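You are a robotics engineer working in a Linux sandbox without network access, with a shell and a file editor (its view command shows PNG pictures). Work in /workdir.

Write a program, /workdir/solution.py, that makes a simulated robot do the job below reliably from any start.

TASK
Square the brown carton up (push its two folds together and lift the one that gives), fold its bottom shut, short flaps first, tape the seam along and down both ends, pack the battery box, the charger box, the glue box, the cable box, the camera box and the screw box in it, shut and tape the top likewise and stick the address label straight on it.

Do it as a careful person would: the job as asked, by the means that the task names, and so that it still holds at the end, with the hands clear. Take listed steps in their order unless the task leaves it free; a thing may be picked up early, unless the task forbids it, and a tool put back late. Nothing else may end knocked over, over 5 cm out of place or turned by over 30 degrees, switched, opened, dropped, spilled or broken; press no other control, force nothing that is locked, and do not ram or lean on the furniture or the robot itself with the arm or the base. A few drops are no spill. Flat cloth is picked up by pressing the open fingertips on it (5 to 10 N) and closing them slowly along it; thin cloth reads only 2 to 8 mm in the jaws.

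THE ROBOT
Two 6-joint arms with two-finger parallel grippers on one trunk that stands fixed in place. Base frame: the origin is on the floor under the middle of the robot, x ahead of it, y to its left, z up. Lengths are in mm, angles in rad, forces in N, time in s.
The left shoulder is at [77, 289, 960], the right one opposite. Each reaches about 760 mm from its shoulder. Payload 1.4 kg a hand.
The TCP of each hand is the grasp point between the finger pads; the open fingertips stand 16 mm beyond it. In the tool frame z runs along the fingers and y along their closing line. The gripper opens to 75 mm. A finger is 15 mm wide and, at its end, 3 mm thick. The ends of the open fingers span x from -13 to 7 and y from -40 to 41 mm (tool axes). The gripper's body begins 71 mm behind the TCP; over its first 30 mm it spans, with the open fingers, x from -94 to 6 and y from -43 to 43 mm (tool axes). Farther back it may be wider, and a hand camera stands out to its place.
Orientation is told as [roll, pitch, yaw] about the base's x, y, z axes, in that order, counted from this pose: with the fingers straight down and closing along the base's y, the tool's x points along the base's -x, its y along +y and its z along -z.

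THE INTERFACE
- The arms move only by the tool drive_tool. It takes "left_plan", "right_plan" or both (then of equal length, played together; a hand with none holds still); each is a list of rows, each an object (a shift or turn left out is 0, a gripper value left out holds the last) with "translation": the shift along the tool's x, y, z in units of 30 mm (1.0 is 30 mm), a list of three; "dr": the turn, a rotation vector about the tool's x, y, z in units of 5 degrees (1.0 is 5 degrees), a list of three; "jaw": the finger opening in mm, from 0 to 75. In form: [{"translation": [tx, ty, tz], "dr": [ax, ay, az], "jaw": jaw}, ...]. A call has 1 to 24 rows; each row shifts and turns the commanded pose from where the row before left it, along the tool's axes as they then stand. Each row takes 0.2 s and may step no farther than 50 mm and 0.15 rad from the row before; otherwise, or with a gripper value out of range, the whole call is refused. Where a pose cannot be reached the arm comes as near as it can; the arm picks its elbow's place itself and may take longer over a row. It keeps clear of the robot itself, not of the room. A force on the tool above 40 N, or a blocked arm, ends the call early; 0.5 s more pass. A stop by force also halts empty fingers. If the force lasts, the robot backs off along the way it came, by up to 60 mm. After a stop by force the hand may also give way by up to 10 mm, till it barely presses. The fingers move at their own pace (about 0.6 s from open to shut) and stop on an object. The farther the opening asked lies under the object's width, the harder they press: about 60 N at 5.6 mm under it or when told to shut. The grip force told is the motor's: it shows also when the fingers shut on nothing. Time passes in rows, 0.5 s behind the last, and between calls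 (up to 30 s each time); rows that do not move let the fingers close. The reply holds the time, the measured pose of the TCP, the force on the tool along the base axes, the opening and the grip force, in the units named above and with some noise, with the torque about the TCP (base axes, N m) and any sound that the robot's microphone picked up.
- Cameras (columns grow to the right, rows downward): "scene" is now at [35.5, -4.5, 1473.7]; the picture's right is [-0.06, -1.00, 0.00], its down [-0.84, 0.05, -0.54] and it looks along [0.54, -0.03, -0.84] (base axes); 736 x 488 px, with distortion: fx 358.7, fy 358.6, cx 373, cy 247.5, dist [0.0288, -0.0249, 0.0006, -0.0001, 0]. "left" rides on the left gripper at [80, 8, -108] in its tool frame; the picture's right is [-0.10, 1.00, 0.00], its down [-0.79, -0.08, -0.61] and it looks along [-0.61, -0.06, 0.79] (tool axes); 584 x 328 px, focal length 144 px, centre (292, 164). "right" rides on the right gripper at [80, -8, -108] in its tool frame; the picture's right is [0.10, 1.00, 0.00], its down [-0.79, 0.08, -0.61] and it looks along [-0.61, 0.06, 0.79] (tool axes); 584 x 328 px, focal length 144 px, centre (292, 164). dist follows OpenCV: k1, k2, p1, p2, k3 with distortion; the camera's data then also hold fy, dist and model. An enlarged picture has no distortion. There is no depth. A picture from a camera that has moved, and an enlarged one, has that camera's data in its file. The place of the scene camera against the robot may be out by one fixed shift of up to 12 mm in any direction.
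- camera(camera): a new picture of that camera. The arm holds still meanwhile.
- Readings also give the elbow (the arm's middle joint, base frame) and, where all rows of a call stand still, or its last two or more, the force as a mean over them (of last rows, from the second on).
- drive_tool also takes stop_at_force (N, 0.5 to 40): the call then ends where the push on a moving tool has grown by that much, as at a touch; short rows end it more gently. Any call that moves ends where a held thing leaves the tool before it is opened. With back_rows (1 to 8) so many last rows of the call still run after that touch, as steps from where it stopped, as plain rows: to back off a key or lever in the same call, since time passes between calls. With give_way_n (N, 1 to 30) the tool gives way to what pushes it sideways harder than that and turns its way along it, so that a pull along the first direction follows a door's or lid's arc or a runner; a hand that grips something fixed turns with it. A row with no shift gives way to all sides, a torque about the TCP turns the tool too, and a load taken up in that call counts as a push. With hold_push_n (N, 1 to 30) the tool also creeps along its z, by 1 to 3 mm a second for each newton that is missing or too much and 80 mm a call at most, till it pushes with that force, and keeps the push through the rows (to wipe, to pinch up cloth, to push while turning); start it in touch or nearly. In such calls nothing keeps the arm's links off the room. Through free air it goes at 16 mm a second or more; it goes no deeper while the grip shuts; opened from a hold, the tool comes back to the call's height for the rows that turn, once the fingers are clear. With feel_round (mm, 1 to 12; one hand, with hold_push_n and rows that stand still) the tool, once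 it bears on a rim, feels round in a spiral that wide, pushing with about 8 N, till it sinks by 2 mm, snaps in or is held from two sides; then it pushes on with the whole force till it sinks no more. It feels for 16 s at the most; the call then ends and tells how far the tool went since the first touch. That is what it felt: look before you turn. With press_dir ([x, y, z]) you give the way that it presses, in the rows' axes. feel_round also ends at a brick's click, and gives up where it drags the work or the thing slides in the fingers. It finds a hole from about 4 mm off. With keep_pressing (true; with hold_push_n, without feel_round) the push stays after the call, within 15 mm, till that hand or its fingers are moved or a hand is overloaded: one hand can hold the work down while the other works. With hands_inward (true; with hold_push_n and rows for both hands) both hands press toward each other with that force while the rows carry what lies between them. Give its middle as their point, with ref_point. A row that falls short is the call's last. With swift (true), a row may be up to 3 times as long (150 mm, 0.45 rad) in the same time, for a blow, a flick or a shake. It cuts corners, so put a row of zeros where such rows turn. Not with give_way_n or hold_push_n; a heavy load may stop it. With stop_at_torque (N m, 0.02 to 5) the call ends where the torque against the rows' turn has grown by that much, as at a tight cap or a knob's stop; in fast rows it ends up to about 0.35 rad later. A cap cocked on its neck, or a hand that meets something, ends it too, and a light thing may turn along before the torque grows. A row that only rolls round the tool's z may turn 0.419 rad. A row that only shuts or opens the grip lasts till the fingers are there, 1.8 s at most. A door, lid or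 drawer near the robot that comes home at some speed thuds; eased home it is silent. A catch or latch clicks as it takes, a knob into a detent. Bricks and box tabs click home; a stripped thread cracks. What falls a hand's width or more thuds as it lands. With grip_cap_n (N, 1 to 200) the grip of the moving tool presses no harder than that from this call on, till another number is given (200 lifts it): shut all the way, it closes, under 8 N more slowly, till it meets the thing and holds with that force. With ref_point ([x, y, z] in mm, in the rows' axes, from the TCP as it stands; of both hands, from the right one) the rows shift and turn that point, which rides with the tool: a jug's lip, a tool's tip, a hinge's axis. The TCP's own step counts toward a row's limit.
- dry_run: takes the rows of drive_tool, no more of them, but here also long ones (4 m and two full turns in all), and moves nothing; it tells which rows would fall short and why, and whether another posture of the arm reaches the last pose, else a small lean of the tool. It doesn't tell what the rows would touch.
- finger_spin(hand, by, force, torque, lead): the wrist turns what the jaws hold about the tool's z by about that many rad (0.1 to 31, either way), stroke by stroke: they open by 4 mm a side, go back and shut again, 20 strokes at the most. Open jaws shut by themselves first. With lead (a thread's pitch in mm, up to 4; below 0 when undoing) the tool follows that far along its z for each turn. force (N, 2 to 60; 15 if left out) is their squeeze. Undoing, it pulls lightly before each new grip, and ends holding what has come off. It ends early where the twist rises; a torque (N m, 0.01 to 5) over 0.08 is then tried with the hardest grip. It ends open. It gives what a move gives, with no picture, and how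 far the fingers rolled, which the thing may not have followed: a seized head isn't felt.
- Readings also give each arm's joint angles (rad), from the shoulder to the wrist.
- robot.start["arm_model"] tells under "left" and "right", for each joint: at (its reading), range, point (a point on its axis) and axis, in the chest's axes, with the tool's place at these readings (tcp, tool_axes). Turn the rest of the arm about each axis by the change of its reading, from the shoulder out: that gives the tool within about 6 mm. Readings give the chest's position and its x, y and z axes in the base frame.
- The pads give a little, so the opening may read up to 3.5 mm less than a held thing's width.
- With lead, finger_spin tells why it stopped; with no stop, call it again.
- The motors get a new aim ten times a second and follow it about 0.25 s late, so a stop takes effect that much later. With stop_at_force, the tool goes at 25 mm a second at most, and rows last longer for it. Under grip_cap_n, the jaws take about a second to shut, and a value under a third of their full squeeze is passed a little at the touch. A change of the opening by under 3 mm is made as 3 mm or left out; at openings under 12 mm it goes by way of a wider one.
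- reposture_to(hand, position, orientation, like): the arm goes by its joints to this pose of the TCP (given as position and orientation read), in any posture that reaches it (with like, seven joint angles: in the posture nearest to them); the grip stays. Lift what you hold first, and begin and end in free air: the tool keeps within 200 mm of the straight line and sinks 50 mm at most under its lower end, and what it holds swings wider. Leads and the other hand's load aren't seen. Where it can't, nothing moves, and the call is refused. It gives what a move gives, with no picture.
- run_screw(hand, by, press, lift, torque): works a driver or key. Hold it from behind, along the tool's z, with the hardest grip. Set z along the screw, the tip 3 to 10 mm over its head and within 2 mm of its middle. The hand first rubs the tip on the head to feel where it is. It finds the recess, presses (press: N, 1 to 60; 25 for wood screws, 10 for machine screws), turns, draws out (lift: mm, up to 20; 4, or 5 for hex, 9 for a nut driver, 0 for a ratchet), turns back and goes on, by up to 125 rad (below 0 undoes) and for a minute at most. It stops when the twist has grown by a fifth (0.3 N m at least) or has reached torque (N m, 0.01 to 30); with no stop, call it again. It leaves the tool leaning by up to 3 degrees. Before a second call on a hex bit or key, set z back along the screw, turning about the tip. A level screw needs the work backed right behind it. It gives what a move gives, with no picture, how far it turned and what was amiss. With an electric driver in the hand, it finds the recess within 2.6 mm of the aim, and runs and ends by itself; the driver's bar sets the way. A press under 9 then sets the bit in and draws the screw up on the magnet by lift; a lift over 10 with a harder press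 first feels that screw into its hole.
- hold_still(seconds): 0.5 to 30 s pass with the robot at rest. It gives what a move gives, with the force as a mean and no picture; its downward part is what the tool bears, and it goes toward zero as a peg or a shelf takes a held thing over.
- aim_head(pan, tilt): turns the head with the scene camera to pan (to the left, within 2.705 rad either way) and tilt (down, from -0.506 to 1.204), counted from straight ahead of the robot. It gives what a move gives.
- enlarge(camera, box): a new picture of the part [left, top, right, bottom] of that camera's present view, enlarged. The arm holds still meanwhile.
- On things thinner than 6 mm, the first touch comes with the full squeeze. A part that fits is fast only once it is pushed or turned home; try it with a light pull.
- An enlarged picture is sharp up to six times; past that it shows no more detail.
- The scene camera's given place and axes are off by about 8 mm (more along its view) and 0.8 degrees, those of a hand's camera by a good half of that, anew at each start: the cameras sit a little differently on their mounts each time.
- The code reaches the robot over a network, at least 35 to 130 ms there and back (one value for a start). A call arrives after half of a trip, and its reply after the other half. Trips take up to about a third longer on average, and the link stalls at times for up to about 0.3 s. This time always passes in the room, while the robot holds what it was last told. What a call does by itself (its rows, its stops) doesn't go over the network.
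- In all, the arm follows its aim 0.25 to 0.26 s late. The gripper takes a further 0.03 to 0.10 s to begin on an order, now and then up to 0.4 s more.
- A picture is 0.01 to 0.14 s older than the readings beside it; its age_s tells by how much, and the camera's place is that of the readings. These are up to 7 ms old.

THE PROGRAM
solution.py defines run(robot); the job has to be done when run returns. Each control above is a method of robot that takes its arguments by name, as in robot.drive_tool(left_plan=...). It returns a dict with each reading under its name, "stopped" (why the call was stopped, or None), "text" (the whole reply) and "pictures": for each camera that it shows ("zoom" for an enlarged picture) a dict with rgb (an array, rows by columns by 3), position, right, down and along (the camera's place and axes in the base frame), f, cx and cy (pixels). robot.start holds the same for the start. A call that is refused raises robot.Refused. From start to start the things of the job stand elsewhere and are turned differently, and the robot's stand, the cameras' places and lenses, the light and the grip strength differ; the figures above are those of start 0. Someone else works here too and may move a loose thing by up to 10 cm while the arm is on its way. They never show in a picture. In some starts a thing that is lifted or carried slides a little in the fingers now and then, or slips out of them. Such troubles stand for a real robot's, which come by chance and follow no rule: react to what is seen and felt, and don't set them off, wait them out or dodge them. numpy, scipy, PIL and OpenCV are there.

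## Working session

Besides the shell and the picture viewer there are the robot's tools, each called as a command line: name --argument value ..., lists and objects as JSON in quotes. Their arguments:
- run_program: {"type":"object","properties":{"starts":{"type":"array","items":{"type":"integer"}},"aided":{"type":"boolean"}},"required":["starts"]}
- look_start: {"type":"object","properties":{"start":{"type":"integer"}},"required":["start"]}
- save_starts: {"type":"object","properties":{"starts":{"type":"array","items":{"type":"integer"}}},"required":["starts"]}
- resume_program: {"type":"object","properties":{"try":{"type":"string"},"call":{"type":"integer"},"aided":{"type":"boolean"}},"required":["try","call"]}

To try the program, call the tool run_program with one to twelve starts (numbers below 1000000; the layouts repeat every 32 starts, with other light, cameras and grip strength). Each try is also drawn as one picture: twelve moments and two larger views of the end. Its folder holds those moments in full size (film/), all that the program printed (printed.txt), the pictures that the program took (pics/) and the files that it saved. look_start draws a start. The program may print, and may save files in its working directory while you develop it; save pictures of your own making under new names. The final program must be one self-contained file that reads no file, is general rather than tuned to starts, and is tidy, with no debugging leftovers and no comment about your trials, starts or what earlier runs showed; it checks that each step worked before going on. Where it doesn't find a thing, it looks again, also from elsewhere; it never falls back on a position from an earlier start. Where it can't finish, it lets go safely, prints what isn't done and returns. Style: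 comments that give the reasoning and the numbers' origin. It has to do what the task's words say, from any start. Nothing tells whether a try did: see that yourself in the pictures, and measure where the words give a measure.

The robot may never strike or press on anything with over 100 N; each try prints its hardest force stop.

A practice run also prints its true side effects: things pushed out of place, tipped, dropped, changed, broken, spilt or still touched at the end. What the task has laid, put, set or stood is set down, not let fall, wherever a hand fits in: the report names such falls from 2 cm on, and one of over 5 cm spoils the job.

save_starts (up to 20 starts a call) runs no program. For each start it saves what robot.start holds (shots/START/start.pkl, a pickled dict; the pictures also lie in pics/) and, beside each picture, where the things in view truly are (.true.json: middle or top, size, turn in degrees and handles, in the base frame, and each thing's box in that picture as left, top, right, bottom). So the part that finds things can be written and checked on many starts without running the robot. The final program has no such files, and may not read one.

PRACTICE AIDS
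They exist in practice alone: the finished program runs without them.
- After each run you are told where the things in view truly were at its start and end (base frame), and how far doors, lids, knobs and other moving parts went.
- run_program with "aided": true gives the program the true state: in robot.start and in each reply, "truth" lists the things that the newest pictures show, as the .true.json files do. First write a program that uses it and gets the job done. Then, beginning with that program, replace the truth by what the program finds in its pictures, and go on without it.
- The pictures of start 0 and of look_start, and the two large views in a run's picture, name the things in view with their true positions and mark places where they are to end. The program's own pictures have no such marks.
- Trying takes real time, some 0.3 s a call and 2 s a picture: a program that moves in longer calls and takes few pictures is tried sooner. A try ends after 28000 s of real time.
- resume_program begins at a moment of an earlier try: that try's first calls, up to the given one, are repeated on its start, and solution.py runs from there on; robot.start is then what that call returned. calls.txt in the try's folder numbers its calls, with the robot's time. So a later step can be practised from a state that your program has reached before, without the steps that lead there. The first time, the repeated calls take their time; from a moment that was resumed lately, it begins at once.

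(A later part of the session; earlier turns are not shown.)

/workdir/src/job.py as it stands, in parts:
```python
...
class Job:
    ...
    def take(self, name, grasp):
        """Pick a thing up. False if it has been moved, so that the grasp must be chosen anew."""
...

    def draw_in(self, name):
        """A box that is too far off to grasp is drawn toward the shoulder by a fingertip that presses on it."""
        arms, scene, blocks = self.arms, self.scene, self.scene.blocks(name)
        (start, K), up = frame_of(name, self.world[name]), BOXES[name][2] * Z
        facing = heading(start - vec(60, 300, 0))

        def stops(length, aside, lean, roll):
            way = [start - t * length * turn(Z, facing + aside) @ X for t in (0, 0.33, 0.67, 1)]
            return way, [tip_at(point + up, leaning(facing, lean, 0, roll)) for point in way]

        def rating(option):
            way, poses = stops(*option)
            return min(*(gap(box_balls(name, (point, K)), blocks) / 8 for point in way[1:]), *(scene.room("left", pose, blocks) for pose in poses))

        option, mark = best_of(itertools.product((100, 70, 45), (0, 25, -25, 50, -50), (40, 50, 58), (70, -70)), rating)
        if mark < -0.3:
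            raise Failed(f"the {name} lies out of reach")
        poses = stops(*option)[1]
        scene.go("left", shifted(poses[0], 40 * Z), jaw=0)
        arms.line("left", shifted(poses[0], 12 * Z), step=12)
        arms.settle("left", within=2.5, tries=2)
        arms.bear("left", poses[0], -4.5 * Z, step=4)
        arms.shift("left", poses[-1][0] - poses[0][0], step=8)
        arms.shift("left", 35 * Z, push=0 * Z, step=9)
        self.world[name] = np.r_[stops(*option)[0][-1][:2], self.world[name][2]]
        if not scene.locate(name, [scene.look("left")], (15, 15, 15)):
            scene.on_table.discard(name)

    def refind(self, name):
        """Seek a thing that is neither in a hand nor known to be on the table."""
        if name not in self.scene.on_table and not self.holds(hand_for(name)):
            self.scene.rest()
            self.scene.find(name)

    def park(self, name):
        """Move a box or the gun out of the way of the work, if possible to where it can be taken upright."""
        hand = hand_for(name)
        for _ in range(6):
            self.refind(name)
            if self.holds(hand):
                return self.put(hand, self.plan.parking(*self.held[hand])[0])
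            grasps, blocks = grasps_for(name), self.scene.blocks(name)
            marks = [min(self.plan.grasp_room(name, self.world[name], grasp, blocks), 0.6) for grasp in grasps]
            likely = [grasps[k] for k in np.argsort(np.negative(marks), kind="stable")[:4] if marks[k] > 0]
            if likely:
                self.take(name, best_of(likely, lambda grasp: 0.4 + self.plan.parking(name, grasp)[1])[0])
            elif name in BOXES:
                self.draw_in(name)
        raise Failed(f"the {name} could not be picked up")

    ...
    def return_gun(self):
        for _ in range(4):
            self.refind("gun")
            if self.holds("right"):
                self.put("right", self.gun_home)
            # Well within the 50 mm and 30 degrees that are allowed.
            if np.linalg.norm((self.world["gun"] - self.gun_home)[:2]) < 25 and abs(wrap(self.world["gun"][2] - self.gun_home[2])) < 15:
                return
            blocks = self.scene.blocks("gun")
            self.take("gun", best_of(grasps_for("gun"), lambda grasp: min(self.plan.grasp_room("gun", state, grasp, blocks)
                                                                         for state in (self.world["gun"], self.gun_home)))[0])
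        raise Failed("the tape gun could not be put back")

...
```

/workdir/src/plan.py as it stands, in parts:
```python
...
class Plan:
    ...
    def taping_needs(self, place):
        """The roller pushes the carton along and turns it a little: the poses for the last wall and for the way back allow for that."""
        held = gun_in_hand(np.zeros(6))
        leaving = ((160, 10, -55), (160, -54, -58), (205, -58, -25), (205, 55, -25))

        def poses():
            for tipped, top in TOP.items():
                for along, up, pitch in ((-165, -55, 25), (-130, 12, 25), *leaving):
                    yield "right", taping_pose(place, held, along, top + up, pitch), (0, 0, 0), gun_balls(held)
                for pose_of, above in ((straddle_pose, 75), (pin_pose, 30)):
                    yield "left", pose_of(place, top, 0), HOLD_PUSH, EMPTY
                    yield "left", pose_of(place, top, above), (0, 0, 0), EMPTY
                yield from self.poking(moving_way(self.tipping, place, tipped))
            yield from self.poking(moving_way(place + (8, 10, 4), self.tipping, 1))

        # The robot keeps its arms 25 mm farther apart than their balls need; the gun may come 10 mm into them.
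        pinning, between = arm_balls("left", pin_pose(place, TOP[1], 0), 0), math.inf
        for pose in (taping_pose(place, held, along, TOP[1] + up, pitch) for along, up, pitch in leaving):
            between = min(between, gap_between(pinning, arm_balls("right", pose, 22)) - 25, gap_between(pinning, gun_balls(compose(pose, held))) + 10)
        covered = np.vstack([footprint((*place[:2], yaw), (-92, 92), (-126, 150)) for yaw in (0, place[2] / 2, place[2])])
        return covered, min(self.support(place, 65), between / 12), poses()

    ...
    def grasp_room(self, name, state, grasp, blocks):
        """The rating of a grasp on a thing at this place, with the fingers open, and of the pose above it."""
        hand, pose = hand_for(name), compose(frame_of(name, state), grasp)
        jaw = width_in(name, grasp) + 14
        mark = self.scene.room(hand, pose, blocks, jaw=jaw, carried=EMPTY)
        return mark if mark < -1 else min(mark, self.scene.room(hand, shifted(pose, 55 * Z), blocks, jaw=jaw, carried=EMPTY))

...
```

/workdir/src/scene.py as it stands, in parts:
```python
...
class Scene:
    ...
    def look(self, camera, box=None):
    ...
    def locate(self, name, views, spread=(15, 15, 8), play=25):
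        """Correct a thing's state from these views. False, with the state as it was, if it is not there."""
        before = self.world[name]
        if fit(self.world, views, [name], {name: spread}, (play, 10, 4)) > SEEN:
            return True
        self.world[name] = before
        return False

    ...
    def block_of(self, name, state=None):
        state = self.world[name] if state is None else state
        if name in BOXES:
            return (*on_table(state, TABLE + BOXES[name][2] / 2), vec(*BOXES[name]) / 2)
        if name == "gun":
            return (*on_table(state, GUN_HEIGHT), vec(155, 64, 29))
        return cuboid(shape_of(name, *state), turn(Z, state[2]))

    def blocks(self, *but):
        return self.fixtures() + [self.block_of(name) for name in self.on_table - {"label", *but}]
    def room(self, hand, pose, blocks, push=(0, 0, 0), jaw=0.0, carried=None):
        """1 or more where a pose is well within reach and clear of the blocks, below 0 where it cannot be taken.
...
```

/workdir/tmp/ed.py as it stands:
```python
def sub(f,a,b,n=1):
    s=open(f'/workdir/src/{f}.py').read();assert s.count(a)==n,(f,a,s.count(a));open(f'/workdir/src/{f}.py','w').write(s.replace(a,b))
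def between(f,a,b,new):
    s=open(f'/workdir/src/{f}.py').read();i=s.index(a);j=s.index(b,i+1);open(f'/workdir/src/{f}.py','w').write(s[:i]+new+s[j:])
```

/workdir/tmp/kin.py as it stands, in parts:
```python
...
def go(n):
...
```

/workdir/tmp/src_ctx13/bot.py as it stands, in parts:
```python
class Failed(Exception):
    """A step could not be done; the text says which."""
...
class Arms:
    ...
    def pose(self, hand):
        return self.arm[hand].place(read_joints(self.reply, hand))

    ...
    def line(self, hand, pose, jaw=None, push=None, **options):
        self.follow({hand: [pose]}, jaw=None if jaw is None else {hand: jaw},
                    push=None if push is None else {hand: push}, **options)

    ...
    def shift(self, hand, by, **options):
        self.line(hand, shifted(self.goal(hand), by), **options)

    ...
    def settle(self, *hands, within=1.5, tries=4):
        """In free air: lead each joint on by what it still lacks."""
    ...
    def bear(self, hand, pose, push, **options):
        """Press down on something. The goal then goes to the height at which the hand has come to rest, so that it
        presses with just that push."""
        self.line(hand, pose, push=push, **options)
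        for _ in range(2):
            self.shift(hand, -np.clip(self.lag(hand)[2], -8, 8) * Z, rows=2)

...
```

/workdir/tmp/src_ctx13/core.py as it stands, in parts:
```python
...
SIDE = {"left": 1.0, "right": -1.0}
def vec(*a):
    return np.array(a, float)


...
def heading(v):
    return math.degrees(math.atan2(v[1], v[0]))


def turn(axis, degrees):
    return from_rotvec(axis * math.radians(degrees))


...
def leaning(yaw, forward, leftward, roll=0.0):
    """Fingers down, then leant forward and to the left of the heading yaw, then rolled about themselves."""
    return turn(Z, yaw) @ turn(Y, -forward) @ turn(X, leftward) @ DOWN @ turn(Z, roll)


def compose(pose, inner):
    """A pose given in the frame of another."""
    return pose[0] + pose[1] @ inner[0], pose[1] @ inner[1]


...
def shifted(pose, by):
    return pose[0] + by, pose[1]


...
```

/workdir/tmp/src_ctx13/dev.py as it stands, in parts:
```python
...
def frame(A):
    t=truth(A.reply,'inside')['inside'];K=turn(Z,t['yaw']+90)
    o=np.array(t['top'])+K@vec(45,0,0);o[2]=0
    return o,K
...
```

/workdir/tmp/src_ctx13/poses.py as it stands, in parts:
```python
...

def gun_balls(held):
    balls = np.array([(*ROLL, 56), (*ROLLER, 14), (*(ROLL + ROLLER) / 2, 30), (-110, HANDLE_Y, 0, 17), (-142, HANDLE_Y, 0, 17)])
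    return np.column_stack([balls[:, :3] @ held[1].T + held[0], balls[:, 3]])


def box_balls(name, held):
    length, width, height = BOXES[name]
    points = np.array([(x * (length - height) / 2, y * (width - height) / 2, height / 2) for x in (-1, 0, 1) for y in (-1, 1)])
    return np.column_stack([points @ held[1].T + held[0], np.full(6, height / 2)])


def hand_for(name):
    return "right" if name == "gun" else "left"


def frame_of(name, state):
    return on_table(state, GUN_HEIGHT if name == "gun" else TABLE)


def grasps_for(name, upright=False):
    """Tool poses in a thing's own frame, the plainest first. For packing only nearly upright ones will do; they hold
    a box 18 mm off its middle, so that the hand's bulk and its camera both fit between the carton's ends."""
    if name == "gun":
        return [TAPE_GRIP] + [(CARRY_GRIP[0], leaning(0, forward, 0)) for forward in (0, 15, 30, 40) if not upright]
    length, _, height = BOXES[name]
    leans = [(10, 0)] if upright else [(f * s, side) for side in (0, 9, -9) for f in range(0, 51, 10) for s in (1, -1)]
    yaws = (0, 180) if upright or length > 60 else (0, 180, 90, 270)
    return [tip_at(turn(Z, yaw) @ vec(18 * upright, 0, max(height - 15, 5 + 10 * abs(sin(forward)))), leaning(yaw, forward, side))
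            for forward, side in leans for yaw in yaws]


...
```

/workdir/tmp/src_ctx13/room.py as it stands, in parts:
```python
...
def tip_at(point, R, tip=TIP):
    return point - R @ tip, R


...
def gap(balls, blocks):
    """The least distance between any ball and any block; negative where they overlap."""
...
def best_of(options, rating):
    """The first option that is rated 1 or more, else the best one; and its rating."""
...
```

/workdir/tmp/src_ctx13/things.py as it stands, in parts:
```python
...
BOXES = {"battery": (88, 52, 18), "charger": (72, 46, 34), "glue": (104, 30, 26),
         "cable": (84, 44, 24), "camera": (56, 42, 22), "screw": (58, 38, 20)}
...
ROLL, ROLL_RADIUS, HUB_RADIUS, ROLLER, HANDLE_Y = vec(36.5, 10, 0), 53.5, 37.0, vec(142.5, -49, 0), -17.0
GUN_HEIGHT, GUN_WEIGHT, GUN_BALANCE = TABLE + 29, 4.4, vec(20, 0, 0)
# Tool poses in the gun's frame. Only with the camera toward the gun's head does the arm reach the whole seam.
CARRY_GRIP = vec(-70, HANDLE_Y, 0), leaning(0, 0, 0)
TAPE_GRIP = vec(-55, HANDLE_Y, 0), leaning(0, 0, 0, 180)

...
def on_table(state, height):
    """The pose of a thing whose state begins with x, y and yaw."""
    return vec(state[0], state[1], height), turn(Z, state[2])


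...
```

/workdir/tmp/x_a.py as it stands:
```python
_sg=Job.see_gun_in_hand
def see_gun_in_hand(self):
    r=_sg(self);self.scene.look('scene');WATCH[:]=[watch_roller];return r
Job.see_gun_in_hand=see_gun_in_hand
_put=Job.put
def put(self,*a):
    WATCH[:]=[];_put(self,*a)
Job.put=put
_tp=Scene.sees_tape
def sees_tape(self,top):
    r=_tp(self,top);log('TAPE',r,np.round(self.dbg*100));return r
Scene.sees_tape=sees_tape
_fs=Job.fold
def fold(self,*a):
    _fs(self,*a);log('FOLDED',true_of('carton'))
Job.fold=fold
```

View /workdir/tmp/t.png

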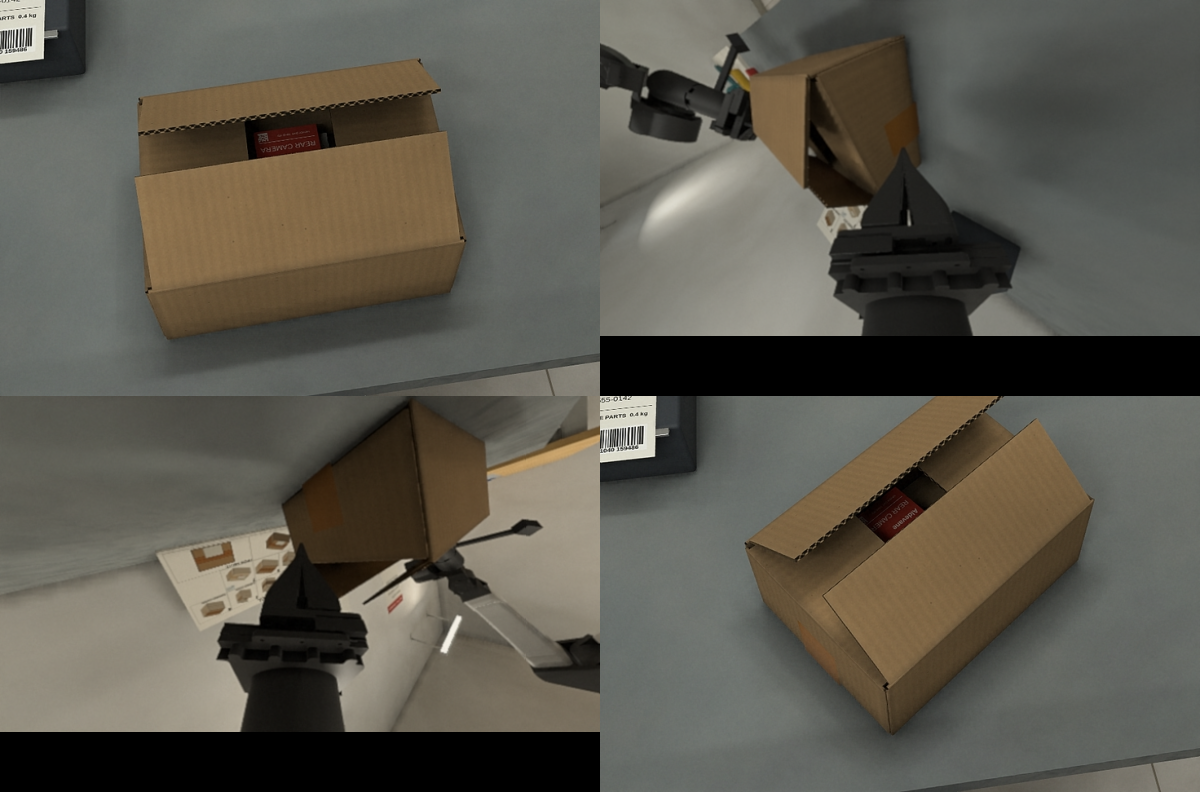

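```bash
cd /workdir && cat > tmp/e1.py <<'EOF'
exec(open('/workdir/tmp/ed.py').read())
between('job','    def draw_in(self, name):','    def refind(self, name):','''    def draw_in(self, name):
        """A thing that is too far off to grasp is drawn toward the shoulder by a fingertip that presses on it."""
        arms, scene, hand, blocks = self.arms, self.scene, hand_for(name), self.scene.blocks(name)
        start, K = frame_of(name, self.world[name])
        top, force = (K @ ROLL + 24.5 * Z, 8.0) if name == "gun" else (BOXES[name][2] * Z, 4.5)
        facing = heading(start - vec(60, 300 * SIDE[hand], 0))

        def stops(length, aside, lean, roll):
            way = [start - t * length * turn(Z, facing + aside) @ X for t in (0, 0.33, 0.67, 1)]
            return way, [tip_at(point + top, leaning(facing, lean, 0, roll)) for point in way]

        def rating(option):
            way, poses = stops(*option)
            return min(*(gap(balls_of(name, (point, K)), blocks) / 8 for point in way[1:]), *(scene.room(hand, pose, blocks) for pose in poses))

        option, mark = best_of(itertools.product((100, 70, 45), (0, 25, -25, 50, -50), (40, 50, 58), (70, -70)), rating)
        if mark < -0.3:
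            raise Failed(f"the {name} lies out of reach")
        way, poses = stops(*option)
        scene.go(hand, shifted(poses[0], 40 * Z), jaw=0)
        arms.line(hand, shifted(poses[0], 12 * Z), step=12)
        arms.settle(hand, within=2.5, tries=2)
        arms.bear(hand, poses[0], -force * Z, step=4)
        arms.shift(hand, way[-1] - way[0], step=8)
        arms.shift(hand, 35 * Z, push=0 * Z, step=9)
        self.world[name] = np.r_[way[-1][:2], self.world[name][2]]
        if not scene.locate(name, [scene.look(hand)], (15, 15, 15)):
            scene.on_table.discard(name)

''')
sub('job','''            elif name in BOXES:
                self.draw_in(name)''','''            else:
                self.draw_in(name)''')
sub('job','''        if name == "gun":
            arm.load, arm.carried = (GUN_WEIGHT, held[0] + held[1] @ GUN_BALANCE), gun_balls(held)
        else:
            arm.carried = box_balls(name, held)
''','''        arm.carried = balls_of(name, held)
        if name == "gun":
            arm.load = GUN_WEIGHT, held[0] + held[1] @ GUN_BALANCE
''')
between('poses','def gun_balls(held):','def hand_for(name):','''def balls_of(name, pose):
    """Balls that cover a box or the gun at this pose."""
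    if name == "gun":
        balls = np.array([(*ROLL, 56), (*ROLLER, 14), (*(ROLL + ROLLER) / 2, 30), (-110, HANDLE_Y, 0, 17), (-142, HANDLE_Y, 0, 17)])
    else:
        length, width, height = BOXES[name]
        balls = np.array([(x * (length - height), y * (width - height), height, height) for x in (-1, 0, 1) for y in (-1, 1)]) / 2
    return np.column_stack([balls[:, :3] @ pose[1].T + pose[0], balls[:, 3]])


''')
sub('plan','gun_balls(held)','balls_of("gun", held)')
sub('plan','gun_balls(compose(pose, held))','balls_of("gun", compose(pose, held))')
sub('poses','''        return [TAPE_GRIP] + [(CARRY_GRIP[0], leaning(0, forward, 0)) for forward in (0, 15, 30, 40) if not upright]
''','''        others = [(0, 0), (15, 0), (30, 0), (40, 0), (15, 180), (-15, 180), (-15, 0)]
        return [TAPE_GRIP] + [(CARRY_POINT, leaning(0, forward, 0, roll)) for forward, roll in others if not upright]
''')
sub('things','''# Tool poses in the gun's frame. Only with the camera toward the gun's head does the arm reach the whole seam.
CARRY_GRIP = vec(-70, HANDLE_Y, 0), leaning(0, 0, 0)
''','''# Where the fingers hold it, in its own frame. Only with the camera toward the gun's head does the arm reach the whole seam.
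CARRY_POINT = vec(-70, HANDLE_Y, 0)
''')
# put back: drag in first if no grasp serves both places
sub('job','''            self.take("gun", best_of(grasps_for("gun"), lambda grasp: min(self.plan.grasp_room("gun", state, grasp, blocks)
                                                                         for state in (self.world["gun"], self.gun_home)))[0])
''','''            grasp, mark = best_of(grasps_for("gun"), lambda grasp: min(self.plan.grasp_room("gun", state, grasp, blocks)
                                                                      for state in (self.world["gun"], self.gun_home)))
            if mark < -0.3:
                self.park("gun")
            else:
                self.take("gun", grasp)
''')
EOF
python3 tmp/e1.py; grep -n 'gun_balls\|box_balls\|CARRY_GRIP' src/*.py tmp/kin.py tmp/x_a.py; (OMP_NUM_THREADS=1 python3 -W ignore tmp/kin.py 8 9 10 11 12 13 14 15 2>&1 | tail -12 | cut -c1-200) & (OMP_NUM_THREADS=1 python3 -W ignore tmp/kin.py 16 17 18 20 21 22 23 24 2>&1 | tail -12 | cut -c1-200); wait
```

```text
8: near 291 tip [400. -50.   0.] tape [ 440. -105.   44.] pack [400. -50.   0.] sq [ 496.4 -172.    -9. ] {'put': 7, 'carry': 7} calls 540 pics 85 T 1161 cpu 34 []
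9: near 210 tip [400. -50.   0.] tape [ 440. -105.   44.] pack [400. -50.   0.] sq [ 455. -120.   -8.] {'put': 7, 'slide_flat': 1, 'carry': 7} calls 549 pics 86 T 1172 cpu 34 []
10: near 249 tip [385. -50.   0.] tape [ 440. -105.   44.] pack [385. -50.   0.] sq [ 440. -260.   -8.] {'put': 8, 'slide_flat': 1, 'carry': 8} calls 578 pics 91 T 1252 cpu 46 []
  right reach 0 square_up>square_once (square the carton up)
11: near 246 tip [400. -50.   0.] tape [ 440. -105.   44.] pack [400. -50.   0.] sq [ 470. -160.    0.] {'put': 6, 'slide_flat': 1, 'carry': 7} calls 543 pics 84 T 1184 cpu 36 []
12: near 189 tip [385. -50.   0.] tape [ 440. -105.   44.] pack [385. -50.   0.] sq [ 455. -160.   -8.] {'put': 8, 'slide_flat': 1, 'carry': 7} calls 562 pics 88 T 1199 cpu 39 []
13: near 240 tip [385. -50.   0.] tape [ 440. -105.   44.] pack [385. -50.   0.] sq [ 440. -260.   -8.] {'put': 8, 'slide_flat': 1, 'carry': 8} calls 578 pics 91 T 1250 cpu 47 []
  right reach 0 square_up>square_once (square the carton up)
14: near 183 tip [340.  -5.   0.] tape [400. -95.  47.] pack [340.  -5.   0.] sq [ 455. -220.   -8.] {'put': 9, 'slide_flat': 1, 'carry': 8} calls 580 pics 93 T 1243 cpu 48 []
15: near 336 tip [415. -35.   0.] tape [ 440. -105.   44.] pack [415. -35.   0.] sq [ 515. -200.   -8.] {'put': 8, 'draw_in': 1, 'slide_flat': 1, 'carry': 7} calls 572 pics 89 T 1238 cpu 35 []
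  left cable -3 make_room>park>draw_in (make room)
16: near 336 tip [415. -35.   0.] tape [ 440. -105.   44.] pack [415. -35.   0.] sq [515. -80.   0.] {'put': 7, 'slide_flat': 1, 'carry': 7} calls 553 pics 86 T 1189 cpu 36 []
17: near 285 tip [400. -50.   0.] tape [ 440. -105.   44.] pack [400. -50.   0.] sq [ 521.5 -121.6  -15. ] {'put': 7, 'carry': 7} calls 539 pics 85 T 1153 cpu 35 []
18: near 204 tip [355. -50.   0.] tape [ 420. -115.   41.] pack [355. -50.   0.] sq [ 455. -240.   -8.] {'put': 10, 'slide_flat': 1, 'carry': 8} calls 603 pics 95 T 1288 cpu 49 []
20: near 246 tip [400. -50.   0.] tape [ 430. -115.   44.] pack [400. -50.   0.] sq [440. -80.   8.] {'put': 10, 'slide_flat': 3, 'carry': 8} calls 623 pics 97 T 1324 cpu 59 ['stick the label on 13s']
  left stand -4 square_up>square_once>hold_ledge (square the carton up)
21: near 195 tip [355. -50.   0.] tape [ 420. -115.   41.] pack [355. -50.   0.] sq [ 455. -220.   -8.] {'put': 7, 'slide_flat': 1, 'carry': 8} calls 567 pics 89 T 1223 cpu 46 []
22: near 249 tip [400. -50.   0.] tape [ 440. -105.   44.] pack [400. -50.   0.] sq [455. -60.  -8.] {'put': 6, 'slide_flat': 1, 'carry': 7} calls 539 pics 84 T 1163 cpu 36 []
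23: near 258 tip [400. -50.   0.] tape [ 440. -105.   44.] pack [400. -50.   0.] sq [ 455. -240.   -8.] {'put': 8, 'slide_flat': 2, 'carry': 7} calls 575 pics 89 T 1244 cpu 34 []
24: near 249 tip [385. -50.   0.] tape [ 440. -105.   44.] pack [385. -50.   0.] sq [ 455. -220.   -8.] {'put': 9, 'slide_flat': 1, 'carry': 7} calls 576 pics 90 T 1226 cpu 33 []
```

```bash
cd /workdir && ./mk.sh src/dbg.py tmp/x_a.py
```

```text
(no output)
```

run_program --starts '[8,9,10,11,12,13,14,15]' --aided true

```text
start 8: the program ran to its end; ended at 1333 s after 743 calls; force stops 0; side effects: none; picture: runs/085_start8/film.png
truly, at the start (base frame, mm): battery box middle [368.0, 43.0, 749.0], turned -103.0 degrees; brown carton inside top [452.0, -165.0, 828.0], turned -99.0 degrees; charger box middle [535.0, 92.0, 757.0], turned 8.0 degrees; glue box middle [390.0, 164.0, 753.0], turned -22.0 degrees; cable box middle [414.0, 265.0, 752.0], turned 1.0 degrees; camera box middle [561.0, 265.0, 751.0], turned 72.0 degrees; screw box middle [521.0, 7.0, 750.0], turned 42.0 degrees; address label middle [653.0, 166.0, 815.0], turned -82.0 degrees; brown carton left bottom flap middle [412.0, -124.0, 749.0], turned to 0.0 degrees (shut 90.0, open 0.0); brown carton front bottom flap middle [403.0, -158.0, 742.0], turned to 0.0 degrees (shut 90.0, open 0.0); brown carton left wall middle [501.0, -138.0, 749.0], turned to 2.0 degrees (shut 90.0, open 0.0); brown carton back bottom flap middle [377.0, -326.0, 752.0], turned to 0.0 degrees (shut 90.0, open 0.0); brown carton back wall middle [469.0, -340.0, 752.0], turned to 178.0 degrees (shut 90.0, open 0.0); brown carton left top flap middle [590.0, -152.0, 749.0], turned to 0.0 degrees (shut 90.0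, open 0.0); brown carton front top flap middle [588.0, -187.0, 742.0], turned to 0.0 degrees (shut 90.0, open 0.0); brown carton back top flap middle [562.0, -355.0, 752.0], turned to 0.0 degrees (shut 90.0, open 0.0)
truly, at the end (base frame, mm): brown carton middle [487.0, -43.0, 792.0], turned -46.0 degrees; address label middle [398.0, -133.0, 845.0], turned -135.0 degrees
truly, parts that move: brown carton left bottom flap turns from 90 (shut) to 0 (open) degrees: 0 at the start, 0 to 155.9 on the way, 89.7 at the end; brown carton front bottom flap turns from 90 (shut) to 0 (open) degrees: 0 at the start, -0.1 to 90.4 on the way, 90 at the end; brown carton left wall turns from 90 (shut) to 0 (open) degrees: 2 at the start, 2 to 93 on the way, 90.3 at the end; brown carton back bottom flap turns from 90 (shut) to 0 (open) degrees: 0 at the start, 0 to 90.4 on the way, 90 at the end; brown carton back wall turns from 90 (shut) to 0 (open) degrees: 178 at the start, 45 to 178 on the way, 89.7 at the end; brown carton left top flap turns from 90 (shut) to 0 (open) degrees: 0 at the start, -0.2 to 155 on the way, 91.7 at the end; brown carton front top flap turns from 90 (shut) to 0 (open) degrees: 0 at the start, -0.8 to 90.4 on the way, 90.3 at the end; brown carton back top flap turns from 90 (shut) to 0 (open) degrees: 0 at the start, 0 to 90.4 on the way, 90.2 at the end
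The parcel is packed, taped and labelled.

start 9: the program ran to its end; ended at 1286 s after 724 calls; force stops 0; side effects: none; picture: runs/085_start9/film.png
truly, at the start (base frame, mm): brown carton middle [390.0, -105.0, 742.0], turned -90.0 degrees; battery box middle [288.0, 334.0, 749.0], turned -87.0 degrees; brown carton inside top [345.0, -105.0, 828.0], turned -90.0 degrees; charger box middle [507.0, 279.0, 757.0], turned 3.0 degrees; glue box middle [406.0, 192.0, 753.0], turned 133.0 degrees; cable box middle [430.0, 85.0, 752.0], turned -6.0 degrees; camera box middle [228.0, 168.0, 751.0], turned -123.0 degrees; screw box middle [307.0, 113.0, 750.0], turned 71.0 degrees; address label middle [565.0, 150.0, 815.0], turned -90.0 degrees; brown carton left bottom flap middle [300.0, -70.0, 749.0], turned to 0.0 degrees (shut 90.0, open 0.0); brown carton front bottom flap middle [296.0, -105.0, 742.0], turned to 0.0 degrees (shut 90.0, open 0.0); brown carton left wall middle [390.0, -70.0, 749.0], turned to 2.0 degrees (shut 90.0, open 0.0); brown carton left top flap middle [480.0, -70.0, 749.0], turned to 0.0 degrees (shut 90.0, open 0.0); brown carton front top flap middle [484.0, -105.0, 742.0], turned to 0.0 degrees (shut 90.0, open 0.0); brown carton back bottom flap middle [296.0, -275.0, 752.0], turned to 0.0 degrees (shut 90.0, open 0.0); brown carton back wall middle [390.0, -275.0, 752.0], turned to 178.0 degrees (shut 90.0, open 0.0)
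truly, at the end (base frame, mm): brown carton middle [496.0, -33.0, 792.0], turned -46.0 degrees; address label middle [407.0, -123.0, 845.0], turned -136.0 degrees; red tape gun middle [399.0, -575.0, 769.0], turned 5.0 degrees
truly, parts that move: brown carton left bottom flap turns from 90 (shut) to 0 (open) degrees: 0 at the start, 0 to 159 on the way, 89.7 at the end; brown carton front bottom flap turns from 90 (shut) to 0 (open) degrees: 0 at the start, -0.1 to 90.5 on the way, 90 at the end; brown carton left wall turns from 90 (shut) to 0 (open) degrees: 2 at the start, 2 to 92.9 on the way, 89.3 at the end; brown carton left top flap turns from 90 (shut) to 0 (open) degrees: 0 at the start, 0 to 156.9 on the way, 92.6 at the end; brown carton front top flap turns from 90 (shut) to 0 (open) degrees: 0 at the start, -0.3 to 90.4 on the way, 90.3 at the end; brown carton back bottom flap turns from 90 (shut) to 0 (open) degrees: 0 at the start, 0 to 90.5 on the way, 90 at the end; brown carton back wall turns from 90 (shut) to 0 (open) degrees: 178 at the start, 45 to 178 on the way, 90.7 at the end; brown carton back top flap turns from 90 (shut) to 0 (open) degrees: 0 at the start, 0 to 90.4 on the way, 90.2 at the end
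The parcel is packed, taped and labelled.

start 10: the program ran to its end; ended at 448 s after 265 calls; force stops 0; side effects: none; picture: runs/085_start10/film.png
truly, at the start (base frame, mm): brown carton middle [440.0, -255.0, 742.0], turned -90.0 degrees; battery box middle [378.0, -70.0, 749.0], turned -148.0 degrees; brown carton inside top [395.0, -255.0, 828.0], turned -90.0 degrees; charger box middle [348.0, 162.0, 757.0], turned -155.0 degrees; glue box middle [271.0, 159.0, 753.0], turned 82.0 degrees; cable box middle [513.0, -99.0, 752.0], turned -9.0 degrees; camera box middle [311.0, 29.0, 751.0], turned 40.0 degrees; screw box middle [433.0, 139.0, 750.0], turned -81.0 degrees; address label middle [615.0, 0.0, 815.0], turned -90.0 degrees; brown carton left bottom flap middle [350.0, -220.0, 749.0], turned to 0.0 degrees (shut 90.0, open 0.0); brown carton front bottom flap middle [346.0, -255.0, 742.0], turned to 0.0 degrees (shut 90.0, open 0.0); brown carton left wall middle [440.0, -220.0, 749.0], turned to 2.0 degrees (shut 90.0, open 0.0); brown carton back bottom flap middle [346.0, -425.0, 752.0], turned to 0.0 degrees (shut 90.0, open 0.0); brown carton back wall middle [440.0, -425.0, 752.0], turned to 178.0 degrees (shut 90.0, open 0.0); brown carton left top flap middle [530.0, -220.0, 749.0], turned to 0.0 degrees (shut 90.0, open 0.0); brown carton front top flap middle [534.0, -255.0, 742.0], turned to 0.0 degrees (shut 90.0, open 0.0)
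truly, at the end (base frame, mm): brown carton middle [454.0, -267.0, 742.0], turned -100.0 degrees; battery box middle [355.0, 269.0, 749.0], turned 90.0 degrees; brown carton inside top [410.0, -259.0, 829.0], turned -100.0 degrees; charger box middle [371.0, 74.0, 757.0], turned -168.0 degrees; glue box middle [271.0, 159.0, 753.0], turned 82.0 degrees; cable box middle [431.0, 268.0, 752.0], turned -92.0 degrees; camera box middle [277.0, 283.0, 751.0], turned -90.0 degrees; screw box middle [443.0, 178.0, 750.0], turned 0.0 degrees; address label middle [615.0, 0.0, 815.0], turned -90.0 degrees; brown carton back bottom flap middle [331.0, -417.0, 752.0], turned to 0.0 degrees (shut 90.0, open 0.0); brown carton back wall middle [423.0, -434.0, 752.0], turned to 178.0 degrees (shut 90.0, open 0.0); red tape gun middle [435.0, -722.0, 769.0], turned 3.0 degrees; brown carton front bottom flap middle [361.0, -250.0, 742.0], turned to -0.0 degrees (shut 90.0, open 0.0)
truly, parts that move: brown carton left bottom flap turns from 90 (shut) to 0 (open) degrees: 0 at the start, -0.4 to 0.2 on the way, -0.4 at the end; brown carton front bottom flap turns from 90 (shut) to 0 (open) degrees: 0 at the start, 0 to 0.1 on the way, -0 at the end; brown carton left wall turns from 90 (shut) to 0 (open) degrees: 2 at the start, 2 to 2 on the way, 2 at the end; brown carton back bottom flap turns from 90 (shut) to 0 (open) degrees: 0 at the start, 0 to 0 on the way, 0 at the end; brown carton back wall turns from 90 (shut) to 0 (open) degrees: 178 at the start, 178 to 178 on the way, 178 at the end; brown carton left top flap turns from 90 (shut) to 0 (open) degrees: 0 at the start, 0 to 0 on the way, 0 at the end; brown carton front top flap turns from 90 (shut) to 0 (open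) degrees: 0 at the start, 0 to 0 on the way, 0 at the end; brown carton back top flap turns from 90 (shut) to 0 (open) degrees: 0 at the start, 0 to 0 on the way, 0 at the end
square the carton up: the right hand cannot reach [ 375. -575.  783.]
square the carton up: the right hand cannot reach [ 378. -576.  783.]
square the carton up: the right hand cannot reach [ 370. -575.  783.]
square the carton up: the right hand cannot reach [ 376. -579.  783.]
Not done: square the carton up; turn its bottom up; fold the bottom flaps; tape the bottom; stand it upright; pack the battery box; pack the charger box; pack the glue box; pack the cable box; pack the camera box; pack the screw box; fold the top flaps; tape the top; stick the label on

start 11: the program ran to its end; ended at 758 s after 425 calls; force stops 0; side effects: none; picture: runs/085_start11/film.png
truly, at the start (base frame, mm): brown carton middle [427.0, -151.0, 742.0], turned -78.0 degrees; battery box middle [392.0, 48.0, 749.0], turned -101.0 degrees; brown carton inside top [384.0, -160.0, 828.0], turned -78.0 degrees; charger box middle [283.0, 315.0, 757.0], turned -88.0 degrees; glue box middle [531.0, 324.0, 753.0], turned -20.0 degrees; cable box middle [372.0, 372.0, 752.0], turned 79.0 degrees; camera box middle [521.0, 44.0, 751.0], turned -59.0 degrees; screw box middle [453.0, 137.0, 750.0], turned 5.0 degrees; address label middle [646.0, 154.0, 815.0], turned -108.0 degrees; brown carton left bottom flap middle [332.0, -135.0, 749.0], turned to 0.0 degrees (shut 90.0, open 0.0); brown carton front bottom flap middle [336.0, -170.0, 742.0], turned to 0.0 degrees (shut 90.0, open 0.0); brown carton left wall middle [420.0, -117.0, 749.0], turned to 2.0 degrees (shut 90.0, open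 0.0); brown carton left top flap middle [508.0, -98.0, 749.0], turned to 0.0 degrees (shut 90.0, open 0.0); brown carton front top flap middle [519.0, -131.0, 742.0], turned to 0.0 degrees (shut 90.0, open 0.0); brown carton back bottom flap middle [371.0, -336.0, 752.0], turned to 0.0 degrees (shut 90.0, open 0.0); brown carton back wall middle [463.0, -317.0, 752.0], turned to 178.0 degrees (shut 90.0, open 0.0)
truly, at the end (base frame, mm): brown carton middle [242.0, 48.0, 876.0], turned -50.0 degrees; battery box middle [280.0, 429.0, 749.0], turned 90.0 degrees; brown carton inside top [308.0, 105.0, 921.0], turned -50.0 degrees; charger box middle [283.0, 315.0, 757.0], turned -88.0 degrees; glue box middle [531.0, 324.0, 753.0], turned -20.0 degrees; cable box middle [372.0, 372.0, 752.0], turned 79.0 degrees; camera box middle [446.0, 445.0, 751.0], turned 0.0 degrees; screw box middle [456.0, 140.0, 750.0], turned 4.0 degrees; address label middle [646.0, 154.0, 815.0], turned -108.0 degrees; brown carton left wall middle [231.0, 195.0, 876.0], turned to 87.7 degrees (shut 90.0, open 0.0); red tape gun middle [440.0, -598.0, 769.0], turned 7.0 degrees; brown carton left bottom flap middle [258.0, 161.0, 922.0], turned to 91.0 degrees (shut 90.0, open 0.0); brown carton left top flap middle [231.0, 195.0, 787.0], turned to 0.6 degrees (shut 90.0, open 0.0); brown carton back bottom flap middle [362.0, 142.0, 965.0], turned to 30.0 degrees (shut 90.0, open 0.0)
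truly, parts that move: brown carton left bottom flap turns from 90 (shut) to 0 (open) degrees: 0 at the start, 0 to 155.8 on the way, 91 at the end; brown carton front bottom flap turns from 90 (shut) to 0 (open) degrees: 0 at the start, -1.6 to 46 on the way, 24.5 at the end; brown carton left wall turns from 90 (shut) to 0 (open) degrees: 2 at the start, 2 to 93 on the way, 87.7 at the end; brown carton left top flap turns from 90 (shut) to 0 (open) degrees: 0 at the start, 0 to 0.6 on the way, 0.6 at the end; brown carton front top flap turns from 90 (shut) to 0 (open) degrees: 0 at the start, -1.3 to 2.2 on the way, -0.9 at the end; brown carton back bottom flap turns from 90 (shut) to 0 (open) degrees: 0 at the start, -1.9 to 44.3 on the way, 30 at the end; brown carton back wall turns from 90 (shut) to 0 (open) degrees: 178 at the start, 45 to 178 on the way, 92.3 at the end; brown carton back top flap turns from 90 (shut) to 0 (open) degrees: 0 at the start, -1.3 to 1.4 on the way, 1.2 at the end
fold the bottom flaps: the carton is not in sight as it should be
tape the bottom: a move was cut short (stopped in row 18 (right hand): the arm was blocked (hand on something outside); the commanded pose is now the measured one)
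tape the bottom: a move was cut short (row 8 (row 8: the arm would meet the robot's body; short by 30.0 mm and 0.105 rad))
tape the bottom: a move was cut short (row 8 (row 8: the arm would meet the robot's body; short by 25.0 mm and 0.087 rad))
tape the bottom: a move was cut short (row 8 (row 8: the arm would meet the robot's body; short by 21.0 mm and 0.07 rad))
Not done: tape the bottom; stand it upright; pack the battery box; pack the charger box; pack the glue box; pack the cable box; pack the camera box; pack the screw box; fold the top flaps; tape the top; stick the label on

start 12: the program ran to its end; ended at 1367 s after 776 calls; force stops 0; side effects: none; picture: runs/085_start12/film.png
truly, at the start (base frame, mm): battery box middle [282.0, 36.0, 749.0], turned -70.0 degrees; brown carton inside top [398.0, -137.0, 828.0], turned -91.0 degrees; charger box middle [276.0, 149.0, 757.0], turned -127.0 degrees; glue box middle [397.0, 314.0, 753.0], turned -144.0 degrees; cable box middle [410.0, 71.0, 752.0], turned -25.0 degrees; camera box middle [247.0, -91.0, 751.0], turned 128.0 degrees; screw box middle [434.0, 192.0, 750.0], turned -148.0 degrees; address label middle [620.0, 85.0, 815.0], turned -100.0 degrees; brown carton left bottom flap middle [354.0, -101.0, 749.0], turned to 0.0 degrees (shut 90.0, open 0.0); brown carton front bottom flap middle [349.0, -136.0, 742.0], turned to 0.0 degrees (shut 90.0, open 0.0); brown carton left wall middle [444.0, -102.0, 749.0], turned to 2.0 degrees (shut 90.0, open 0.0); brown carton back bottom flap middle [346.0, -306.0, 752.0], turned to 0.0 degrees (shut 90.0, open 0.0); brown carton left top flap middle [533.0, -104.0, 749.0], turned to 0.0 degrees (shut 90.0, open 0.0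); brown carton back wall middle [440.0, -307.0, 752.0], turned to 178.0 degrees (shut 90.0, open 0.0); brown carton front top flap middle [537.0, -139.0, 742.0], turned to 0.0 degrees (shut 90.0, open 0.0); brown carton back top flap middle [534.0, -309.0, 752.0], turned to 0.0 degrees (shut 90.0, open 0.0)
truly, at the end (base frame, mm): brown carton middle [492.0, -46.0, 792.0], turned -46.0 degrees; address label middle [403.0, -139.0, 845.0], turned -136.0 degrees; red tape gun middle [404.0, -535.0, 769.0], turned 29.0 degrees
truly, parts that move: brown carton left bottom flap turns from 90 (shut) to 0 (open) degrees: 0 at the start, -0.5 to 152.3 on the way, 89.7 at the end; brown carton front bottom flap turns from 90 (shut) to 0 (open) degrees: 0 at the start, -0.1 to 90.3 on the way, 90 at the end; brown carton left wall turns from 90 (shut) to 0 (open) degrees: 2 at the start, 2 to 93 on the way, 87.7 at the end; brown carton back bottom flap turns from 90 (shut) to 0 (open) degrees: 0 at the start, 0 to 90.3 on the way, 90 at the end; brown carton left top flap turns from 90 (shut) to 0 (open) degrees: 0 at the start, -0.1 to 156.8 on the way, 92.5 at the end; brown carton back wall turns from 90 (shut) to 0 (open) degrees: 178 at the start, 45 to 178 on the way, 92.3 at the end; brown carton front top flap turns from 90 (shut) to 0 (open) degrees: 0 at the start, 0 to 90.3 on the way, 90.2 at the end; brown carton back top flap turns from 90 (shut) to 0 (open) degrees: 0 at the start, 0 to 90.3 on the way, 90 at the end
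The parcel is packed, taped and labelled.

start 13: the program ran to its end; ended at 527 s after 290 calls; force stops 1, the hardest at 40 N; side effects: none; picture: runs/085_start13/film.png
truly, at the start (base frame, mm): brown carton middle [492.0, -318.0, 742.0], turned -87.0 degrees; battery box middle [324.0, -95.0, 749.0], turned 121.0 degrees; brown carton inside top [447.0, -321.0, 828.0], turned -87.0 degrees; charger box middle [303.0, 120.0, 757.0], turned 20.0 degrees; glue box middle [438.0, 194.0, 753.0], turned 56.0 degrees; cable box middle [488.0, -93.0, 752.0], turned 176.0 degrees; camera box middle [536.0, 166.0, 751.0], turned 54.0 degrees; screw box middle [537.0, 76.0, 750.0], turned -118.0 degrees; address label middle [615.0, 0.0, 815.0], turned -90.0 degrees; brown carton left bottom flap middle [400.0, -288.0, 749.0], turned to 0.0 degrees (shut 90.0, open 0.0); brown carton front bottom flap middle [398.0, -324.0, 742.0], turned to 0.0 degrees (shut 90.0, open 0.0); brown carton left wall middle [490.0, -283.0, 749.0], turned to 2.0 degrees (shut 90.0, open 0.0); brown carton back bottom flap middle [407.0, -493.0, 752.0], turned to 0.0 degrees (shut 90.0, open 0.0); brown carton left top flap middle [579.0, -278.0, 749.0], turned to 0.0 degrees (shut 90.0, open 0.0); brown carton front top flap middle [585.0, -313.0, 742.0], turned to 0.0 degrees (shut 90.0, open 0.0); brown carton back wall middle [501.0, -488.0, 752.0], turned to 178.0 degrees (shut 90.0, open 0.0)
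truly, at the end (base frame, mm): brown carton middle [469.0, -264.0, 742.0], turned -99.0 degrees; battery box middle [278.0, 211.0, 749.0], turned 89.0 degrees; brown carton inside top [425.0, -257.0, 828.0], turned -99.0 degrees; charger box middle [503.0, 284.0, 757.0], turned 0.0 degrees; glue box middle [438.0, 194.0, 753.0], turned 56.0 degrees; cable box middle [364.0, 269.0, 752.0], turned 90.0 degrees; camera box middle [536.0, 166.0, 751.0], turned 54.0 degrees; screw box middle [290.0, 298.0, 750.0], turned 179.0 degrees; address label middle [615.0, 0.0, 815.0], turned -90.0 degrees; brown carton back bottom flap middle [351.0, -418.0, 752.0], turned to 0.0 degrees (shut 90.0, open 0.0); brown carton back wall middle [444.0, -432.0, 752.0], turned to 178.0 degrees (shut 90.0, open 0.0); red tape gun middle [434.0, -724.0, 769.0], turned 4.0 degrees; brown carton front bottom flap middle [377.0, -250.0, 742.0], turned to 0.2 degrees (shut 90.0, open 0.0)
truly, parts that move: brown carton left bottom flap turns from 90 (shut) to 0 (open) degrees: 0 at the start, -0.1 to 0.3 on the way, -0 at the end; brown carton front bottom flap turns from 90 (shut) to 0 (open) degrees: 0 at the start, 0 to 0.2 on the way, 0.2 at the end; brown carton left wall turns from 90 (shut) to 0 (open) degrees: 2 at the start, 2 to 2 on the way, 2 at the end; brown carton back bottom flap turns from 90 (shut) to 0 (open) degrees: 0 at the start, 0 to 0 on the way, 0 at the end; brown carton left top flap turns from 90 (shut) to 0 (open) degrees: 0 at the start, 0 to 0 on the way, 0 at the end; brown carton front top flap turns from 90 (shut) to 0 (open) degrees: 0 at the start, 0 to 0 on the way, 0 at the end; brown carton back wall turns from 90 (shut) to 0 (open) degrees: 178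 at the start, 178 to 178 on the way, 178 at the end; brown carton back top flap turns from 90 (shut) to 0 (open) degrees: 0 at the start, 0 to 0 on the way, 0 at the end
square the carton up: the right hand cannot reach [ 388. -584.  783.]
square the carton up: the carton is not where it was
square the carton up: the right hand cannot reach [ 383. -580.  783.]
square the carton up: a move was cut short (stopped in row 4 (left hand): the force on the tool passed its limit at 40 N (the readings are from after the stop); the commanded pose is now the measured one)
Not done: square the carton up; turn its bottom up; fold the bottom flaps; tape the bottom; stand it upright; pack the battery box; pack the charger box; pack the glue box; pack the cable box; pack the camera box; pack the screw box; fold the top flaps; tape the top; stick the label on

start 14: the program ran to its end; ended at 897 s after 536 calls; force stops 0; side effects: none; picture: runs/085_start14/film.png
truly, at the start (base frame, mm): battery box middle [285.0, -15.0, 749.0], turned 2.0 degrees; brown carton inside top [345.0, -205.0, 828.0], turned -90.0 degrees; charger box middle [240.0, 65.0, 757.0], turned -93.0 degrees; glue box middle [343.0, 63.0, 753.0], turned 13.0 degrees; cable box middle [415.0, -15.0, 752.0], turned -2.0 degrees; camera box middle [421.0, 141.0, 751.0], turned 111.0 degrees; screw box middle [286.0, 201.0, 750.0], turned 6.0 degrees; address label middle [565.0, 50.0, 815.0], turned -90.0 degrees; brown carton left bottom flap middle [300.0, -170.0, 749.0], turned to 0.0 degrees (shut 90.0, open 0.0); brown carton front bottom flap middle [296.0, -205.0, 742.0], turned to 0.0 degrees (shut 90.0, open 0.0); brown carton left wall middle [390.0, -170.0, 749.0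], turned to 2.0 degrees (shut 90.0, open 0.0); brown carton back bottom flap middle [296.0, -375.0, 752.0], turned to 0.0 degrees (shut 90.0, open 0.0); brown carton left top flap middle [480.0, -170.0, 749.0], turned to 0.0 degrees (shut 90.0, open 0.0); brown carton front top flap middle [484.0, -205.0, 742.0], turned to 0.0 degrees (shut 90.0, open 0.0); brown carton back wall middle [390.0, -375.0, 752.0], turned to 178.0 degrees (shut 90.0, open 0.0); label feeder middle [591.0, 50.0, 777.0], turned -90.0 degrees
truly, at the end (base frame, mm): brown carton middle [330.0, 39.0, 742.0], turned -86.0 degrees; battery box middle [393.0, 312.0, 749.0], turned -90.0 degrees; brown carton inside top [285.0, 36.0, 828.0], turned -86.0 degrees; charger box middle [243.0, 328.0, 757.0], turned 91.0 degrees; glue box middle [318.0, 316.0, 753.0], turned -89.0 degrees; cable box middle [468.0, 316.0, 752.0], turned -90.0 degrees; camera box middle [364.0, 210.0, 751.0], turned -180.0 degrees; screw box middle [286.0, 201.0, 750.0], turned 6.0 degrees; address label middle [565.0, 50.0, 815.0], turned -90.0 degrees; red tape gun middle [400.0, -669.0, 769.0], turned 2.0 degrees
truly, parts that move: brown carton left bottom flap turns from 90 (shut) to 0 (open) degrees: 0 at the start, -1.6 to 1.4 on the way, 1 at the end; brown carton front bottom flap turns from 90 (shut) to 0 (open) degrees: 0 at the start, -0.1 to 0.9 on the way, 0.9 at the end; brown carton left wall turns from 90 (shut) to 0 (open) degrees: 2 at the start, 2 to 117.4 on the way, 50.7 at the end; brown carton back bottom flap turns from 90 (shut) to 0 (open) degrees: 0 at the start, -0.6 to 0 on the way, -0.2 at the end; brown carton left top flap turns from 90 (shut) to 0 (open) degrees: 0 at the start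, 0 to 10.1 on the way, 1.1 at the end; brown carton front top flap turns from 90 (shut) to 0 (open) degrees: 0 at the start, 0 to 1.2 on the way, 0.8 at the end; brown carton back wall turns from 90 (shut) to 0 (open) degrees: 178 at the start, 45 to 178 on the way, 129.1 at the end; brown carton back top flap turns from 90 (shut) to 0 (open) degrees: 0 at the start, -0.7 to 8.1 on the way, 1.5 at the end
turn its bottom up: the carton is not where it was
turn its bottom up: the carton does not go where it should
turn its bottom up: the carton is not where it was
turn its bottom up: the carton is not in sight as it should be
Not done: turn its bottom up; fold the bottom flaps; tape the bottom; stand it upright; pack the battery box; pack the charger box; pack the glue box; pack the cable box; pack the camera box; pack the screw box; fold the top flaps; tape the top; stick the label on

start 15: the program ran to its end; ended at 308 s after 222 calls; force stops 0; side effects: none; picture: runs/085_start15/film.png
truly, at the start (base frame, mm): brown carton middle [495.0, -231.0, 742.0], turned -76.0 degrees; battery box middle [428.0, 159.0, 749.0], turned 4.0 degrees; brown carton inside top [452.0, -242.0, 828.0], turned -76.0 degrees; charger box middle [525.0, 56.0, 757.0], turned 91.0 degrees; glue box middle [490.0, 362.0, 753.0], turned -143.0 degrees; cable box middle [618.0, 113.0, 752.0], turned -106.0 degrees; camera box middle [493.0, 264.0, 751.0], turned -168.0 degrees; screw box middle [611.0, -43.0, 750.0], turned -157.0 degrees; address label middle [596.0, 263.0, 815.0], turned -95.0 degrees; brown carton left bottom flap middle [399.0, -219.0, 749.0], turned to 0.0 degrees (shut 90.0, open 0.0); brown carton front bottom flap middle [404.0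, -254.0, 742.0], turned to 0.0 degrees (shut 90.0, open 0.0); brown carton left wall middle [486.0, -197.0, 749.0], turned to 2.0 degrees (shut 90.0, open 0.0); brown carton left top flap middle [573.0, -175.0, 749.0], turned to 0.0 degrees (shut 90.0, open 0.0); brown carton front top flap middle [586.0, -208.0, 742.0], turned to 0.0 degrees (shut 90.0, open 0.0); brown carton back bottom flap middle [446.0, -419.0, 752.0], turned to 0.0 degrees (shut 90.0, open 0.0); brown carton back wall middle [537.0, -396.0, 752.0], turned to 178.0 degrees (shut 90.0, open 0.0)
truly, at the end (base frame, mm): battery box middle [401.0, 253.0, 749.0], turned 0.0 degrees; brown carton inside top [452.0, -242.0, 828.0], turned -76.0 degrees; charger box middle [370.0, 430.0, 757.0], turned 90.0 degrees; glue box middle [490.0, 362.0, 753.0], turned -143.0 degrees; cable box middle [595.0, 118.0, 762.0], turned -104.0 degrees; camera box middle [370.0, 342.0, 751.0], turned 90.0 degrees; screw box middle [444.0, 434.0, 750.0], turned -90.0 degrees; address label middle [596.0, 263.0, 815.0], turned -95.0 degrees; brown carton back bottom flap middle [446.0, -419.0, 752.0], turned to 0.0 degrees (shut 90.0, open 0.0); brown carton right bottom flap middle [458.0, -452.0, 745.0], turned to -0.0 degrees (shut 90.0, open 0.0)
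truly, parts that move: brown carton left bottom flap turns from 90 (shut) to 0 (open) degrees: 0 at the start, 0 to 0 on the way, 0 at the end; brown carton front bottom flap turns from 90 (shut) to 0 (open) degrees: 0 at the start, 0 to 0 on the way, 0 at the end; brown carton left wall turns from 90 (shut) to 0 (open) degrees: 2 at the start, 2 to 2 on the way, 2 at the end; brown carton left top flap turns from 90 (shut) to 0 (open) degrees: 0 at the start, 0 to 0 on the way, 0 at the end; brown carton front top flap turns from 90 (shut) to 0 (open) degrees: 0 at the start, 0 to 0 on the way, 0 at the end; brown carton back bottom flap turns from 90 (shut) to 0 (open) degrees: 0 at the start, 0 to 0 on the way, 0 at the end; brown carton back wall turns from 90 (shut) to 0 (open) degrees: 178 at the start, 178 to 178 on the way, 178 at the end; brown carton back top flap turns from 90 (shut) to 0 (open) degrees: 0 at the start, 0 to 0 on the way, 0 at the end
make room: the cable is not in sight
make room: the cable is not in sight
make room: the cable is not in sight
make room: the cable is not in sight
Not done: make room; square the carton up; turn its bottom up; fold the bottom flaps; tape the bottom; stand it upright; pack the battery box; pack the charger box; pack the glue box; pack the cable box; pack the camera box; pack the screw box; fold the top flaps; tape the top; stick the label on
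```

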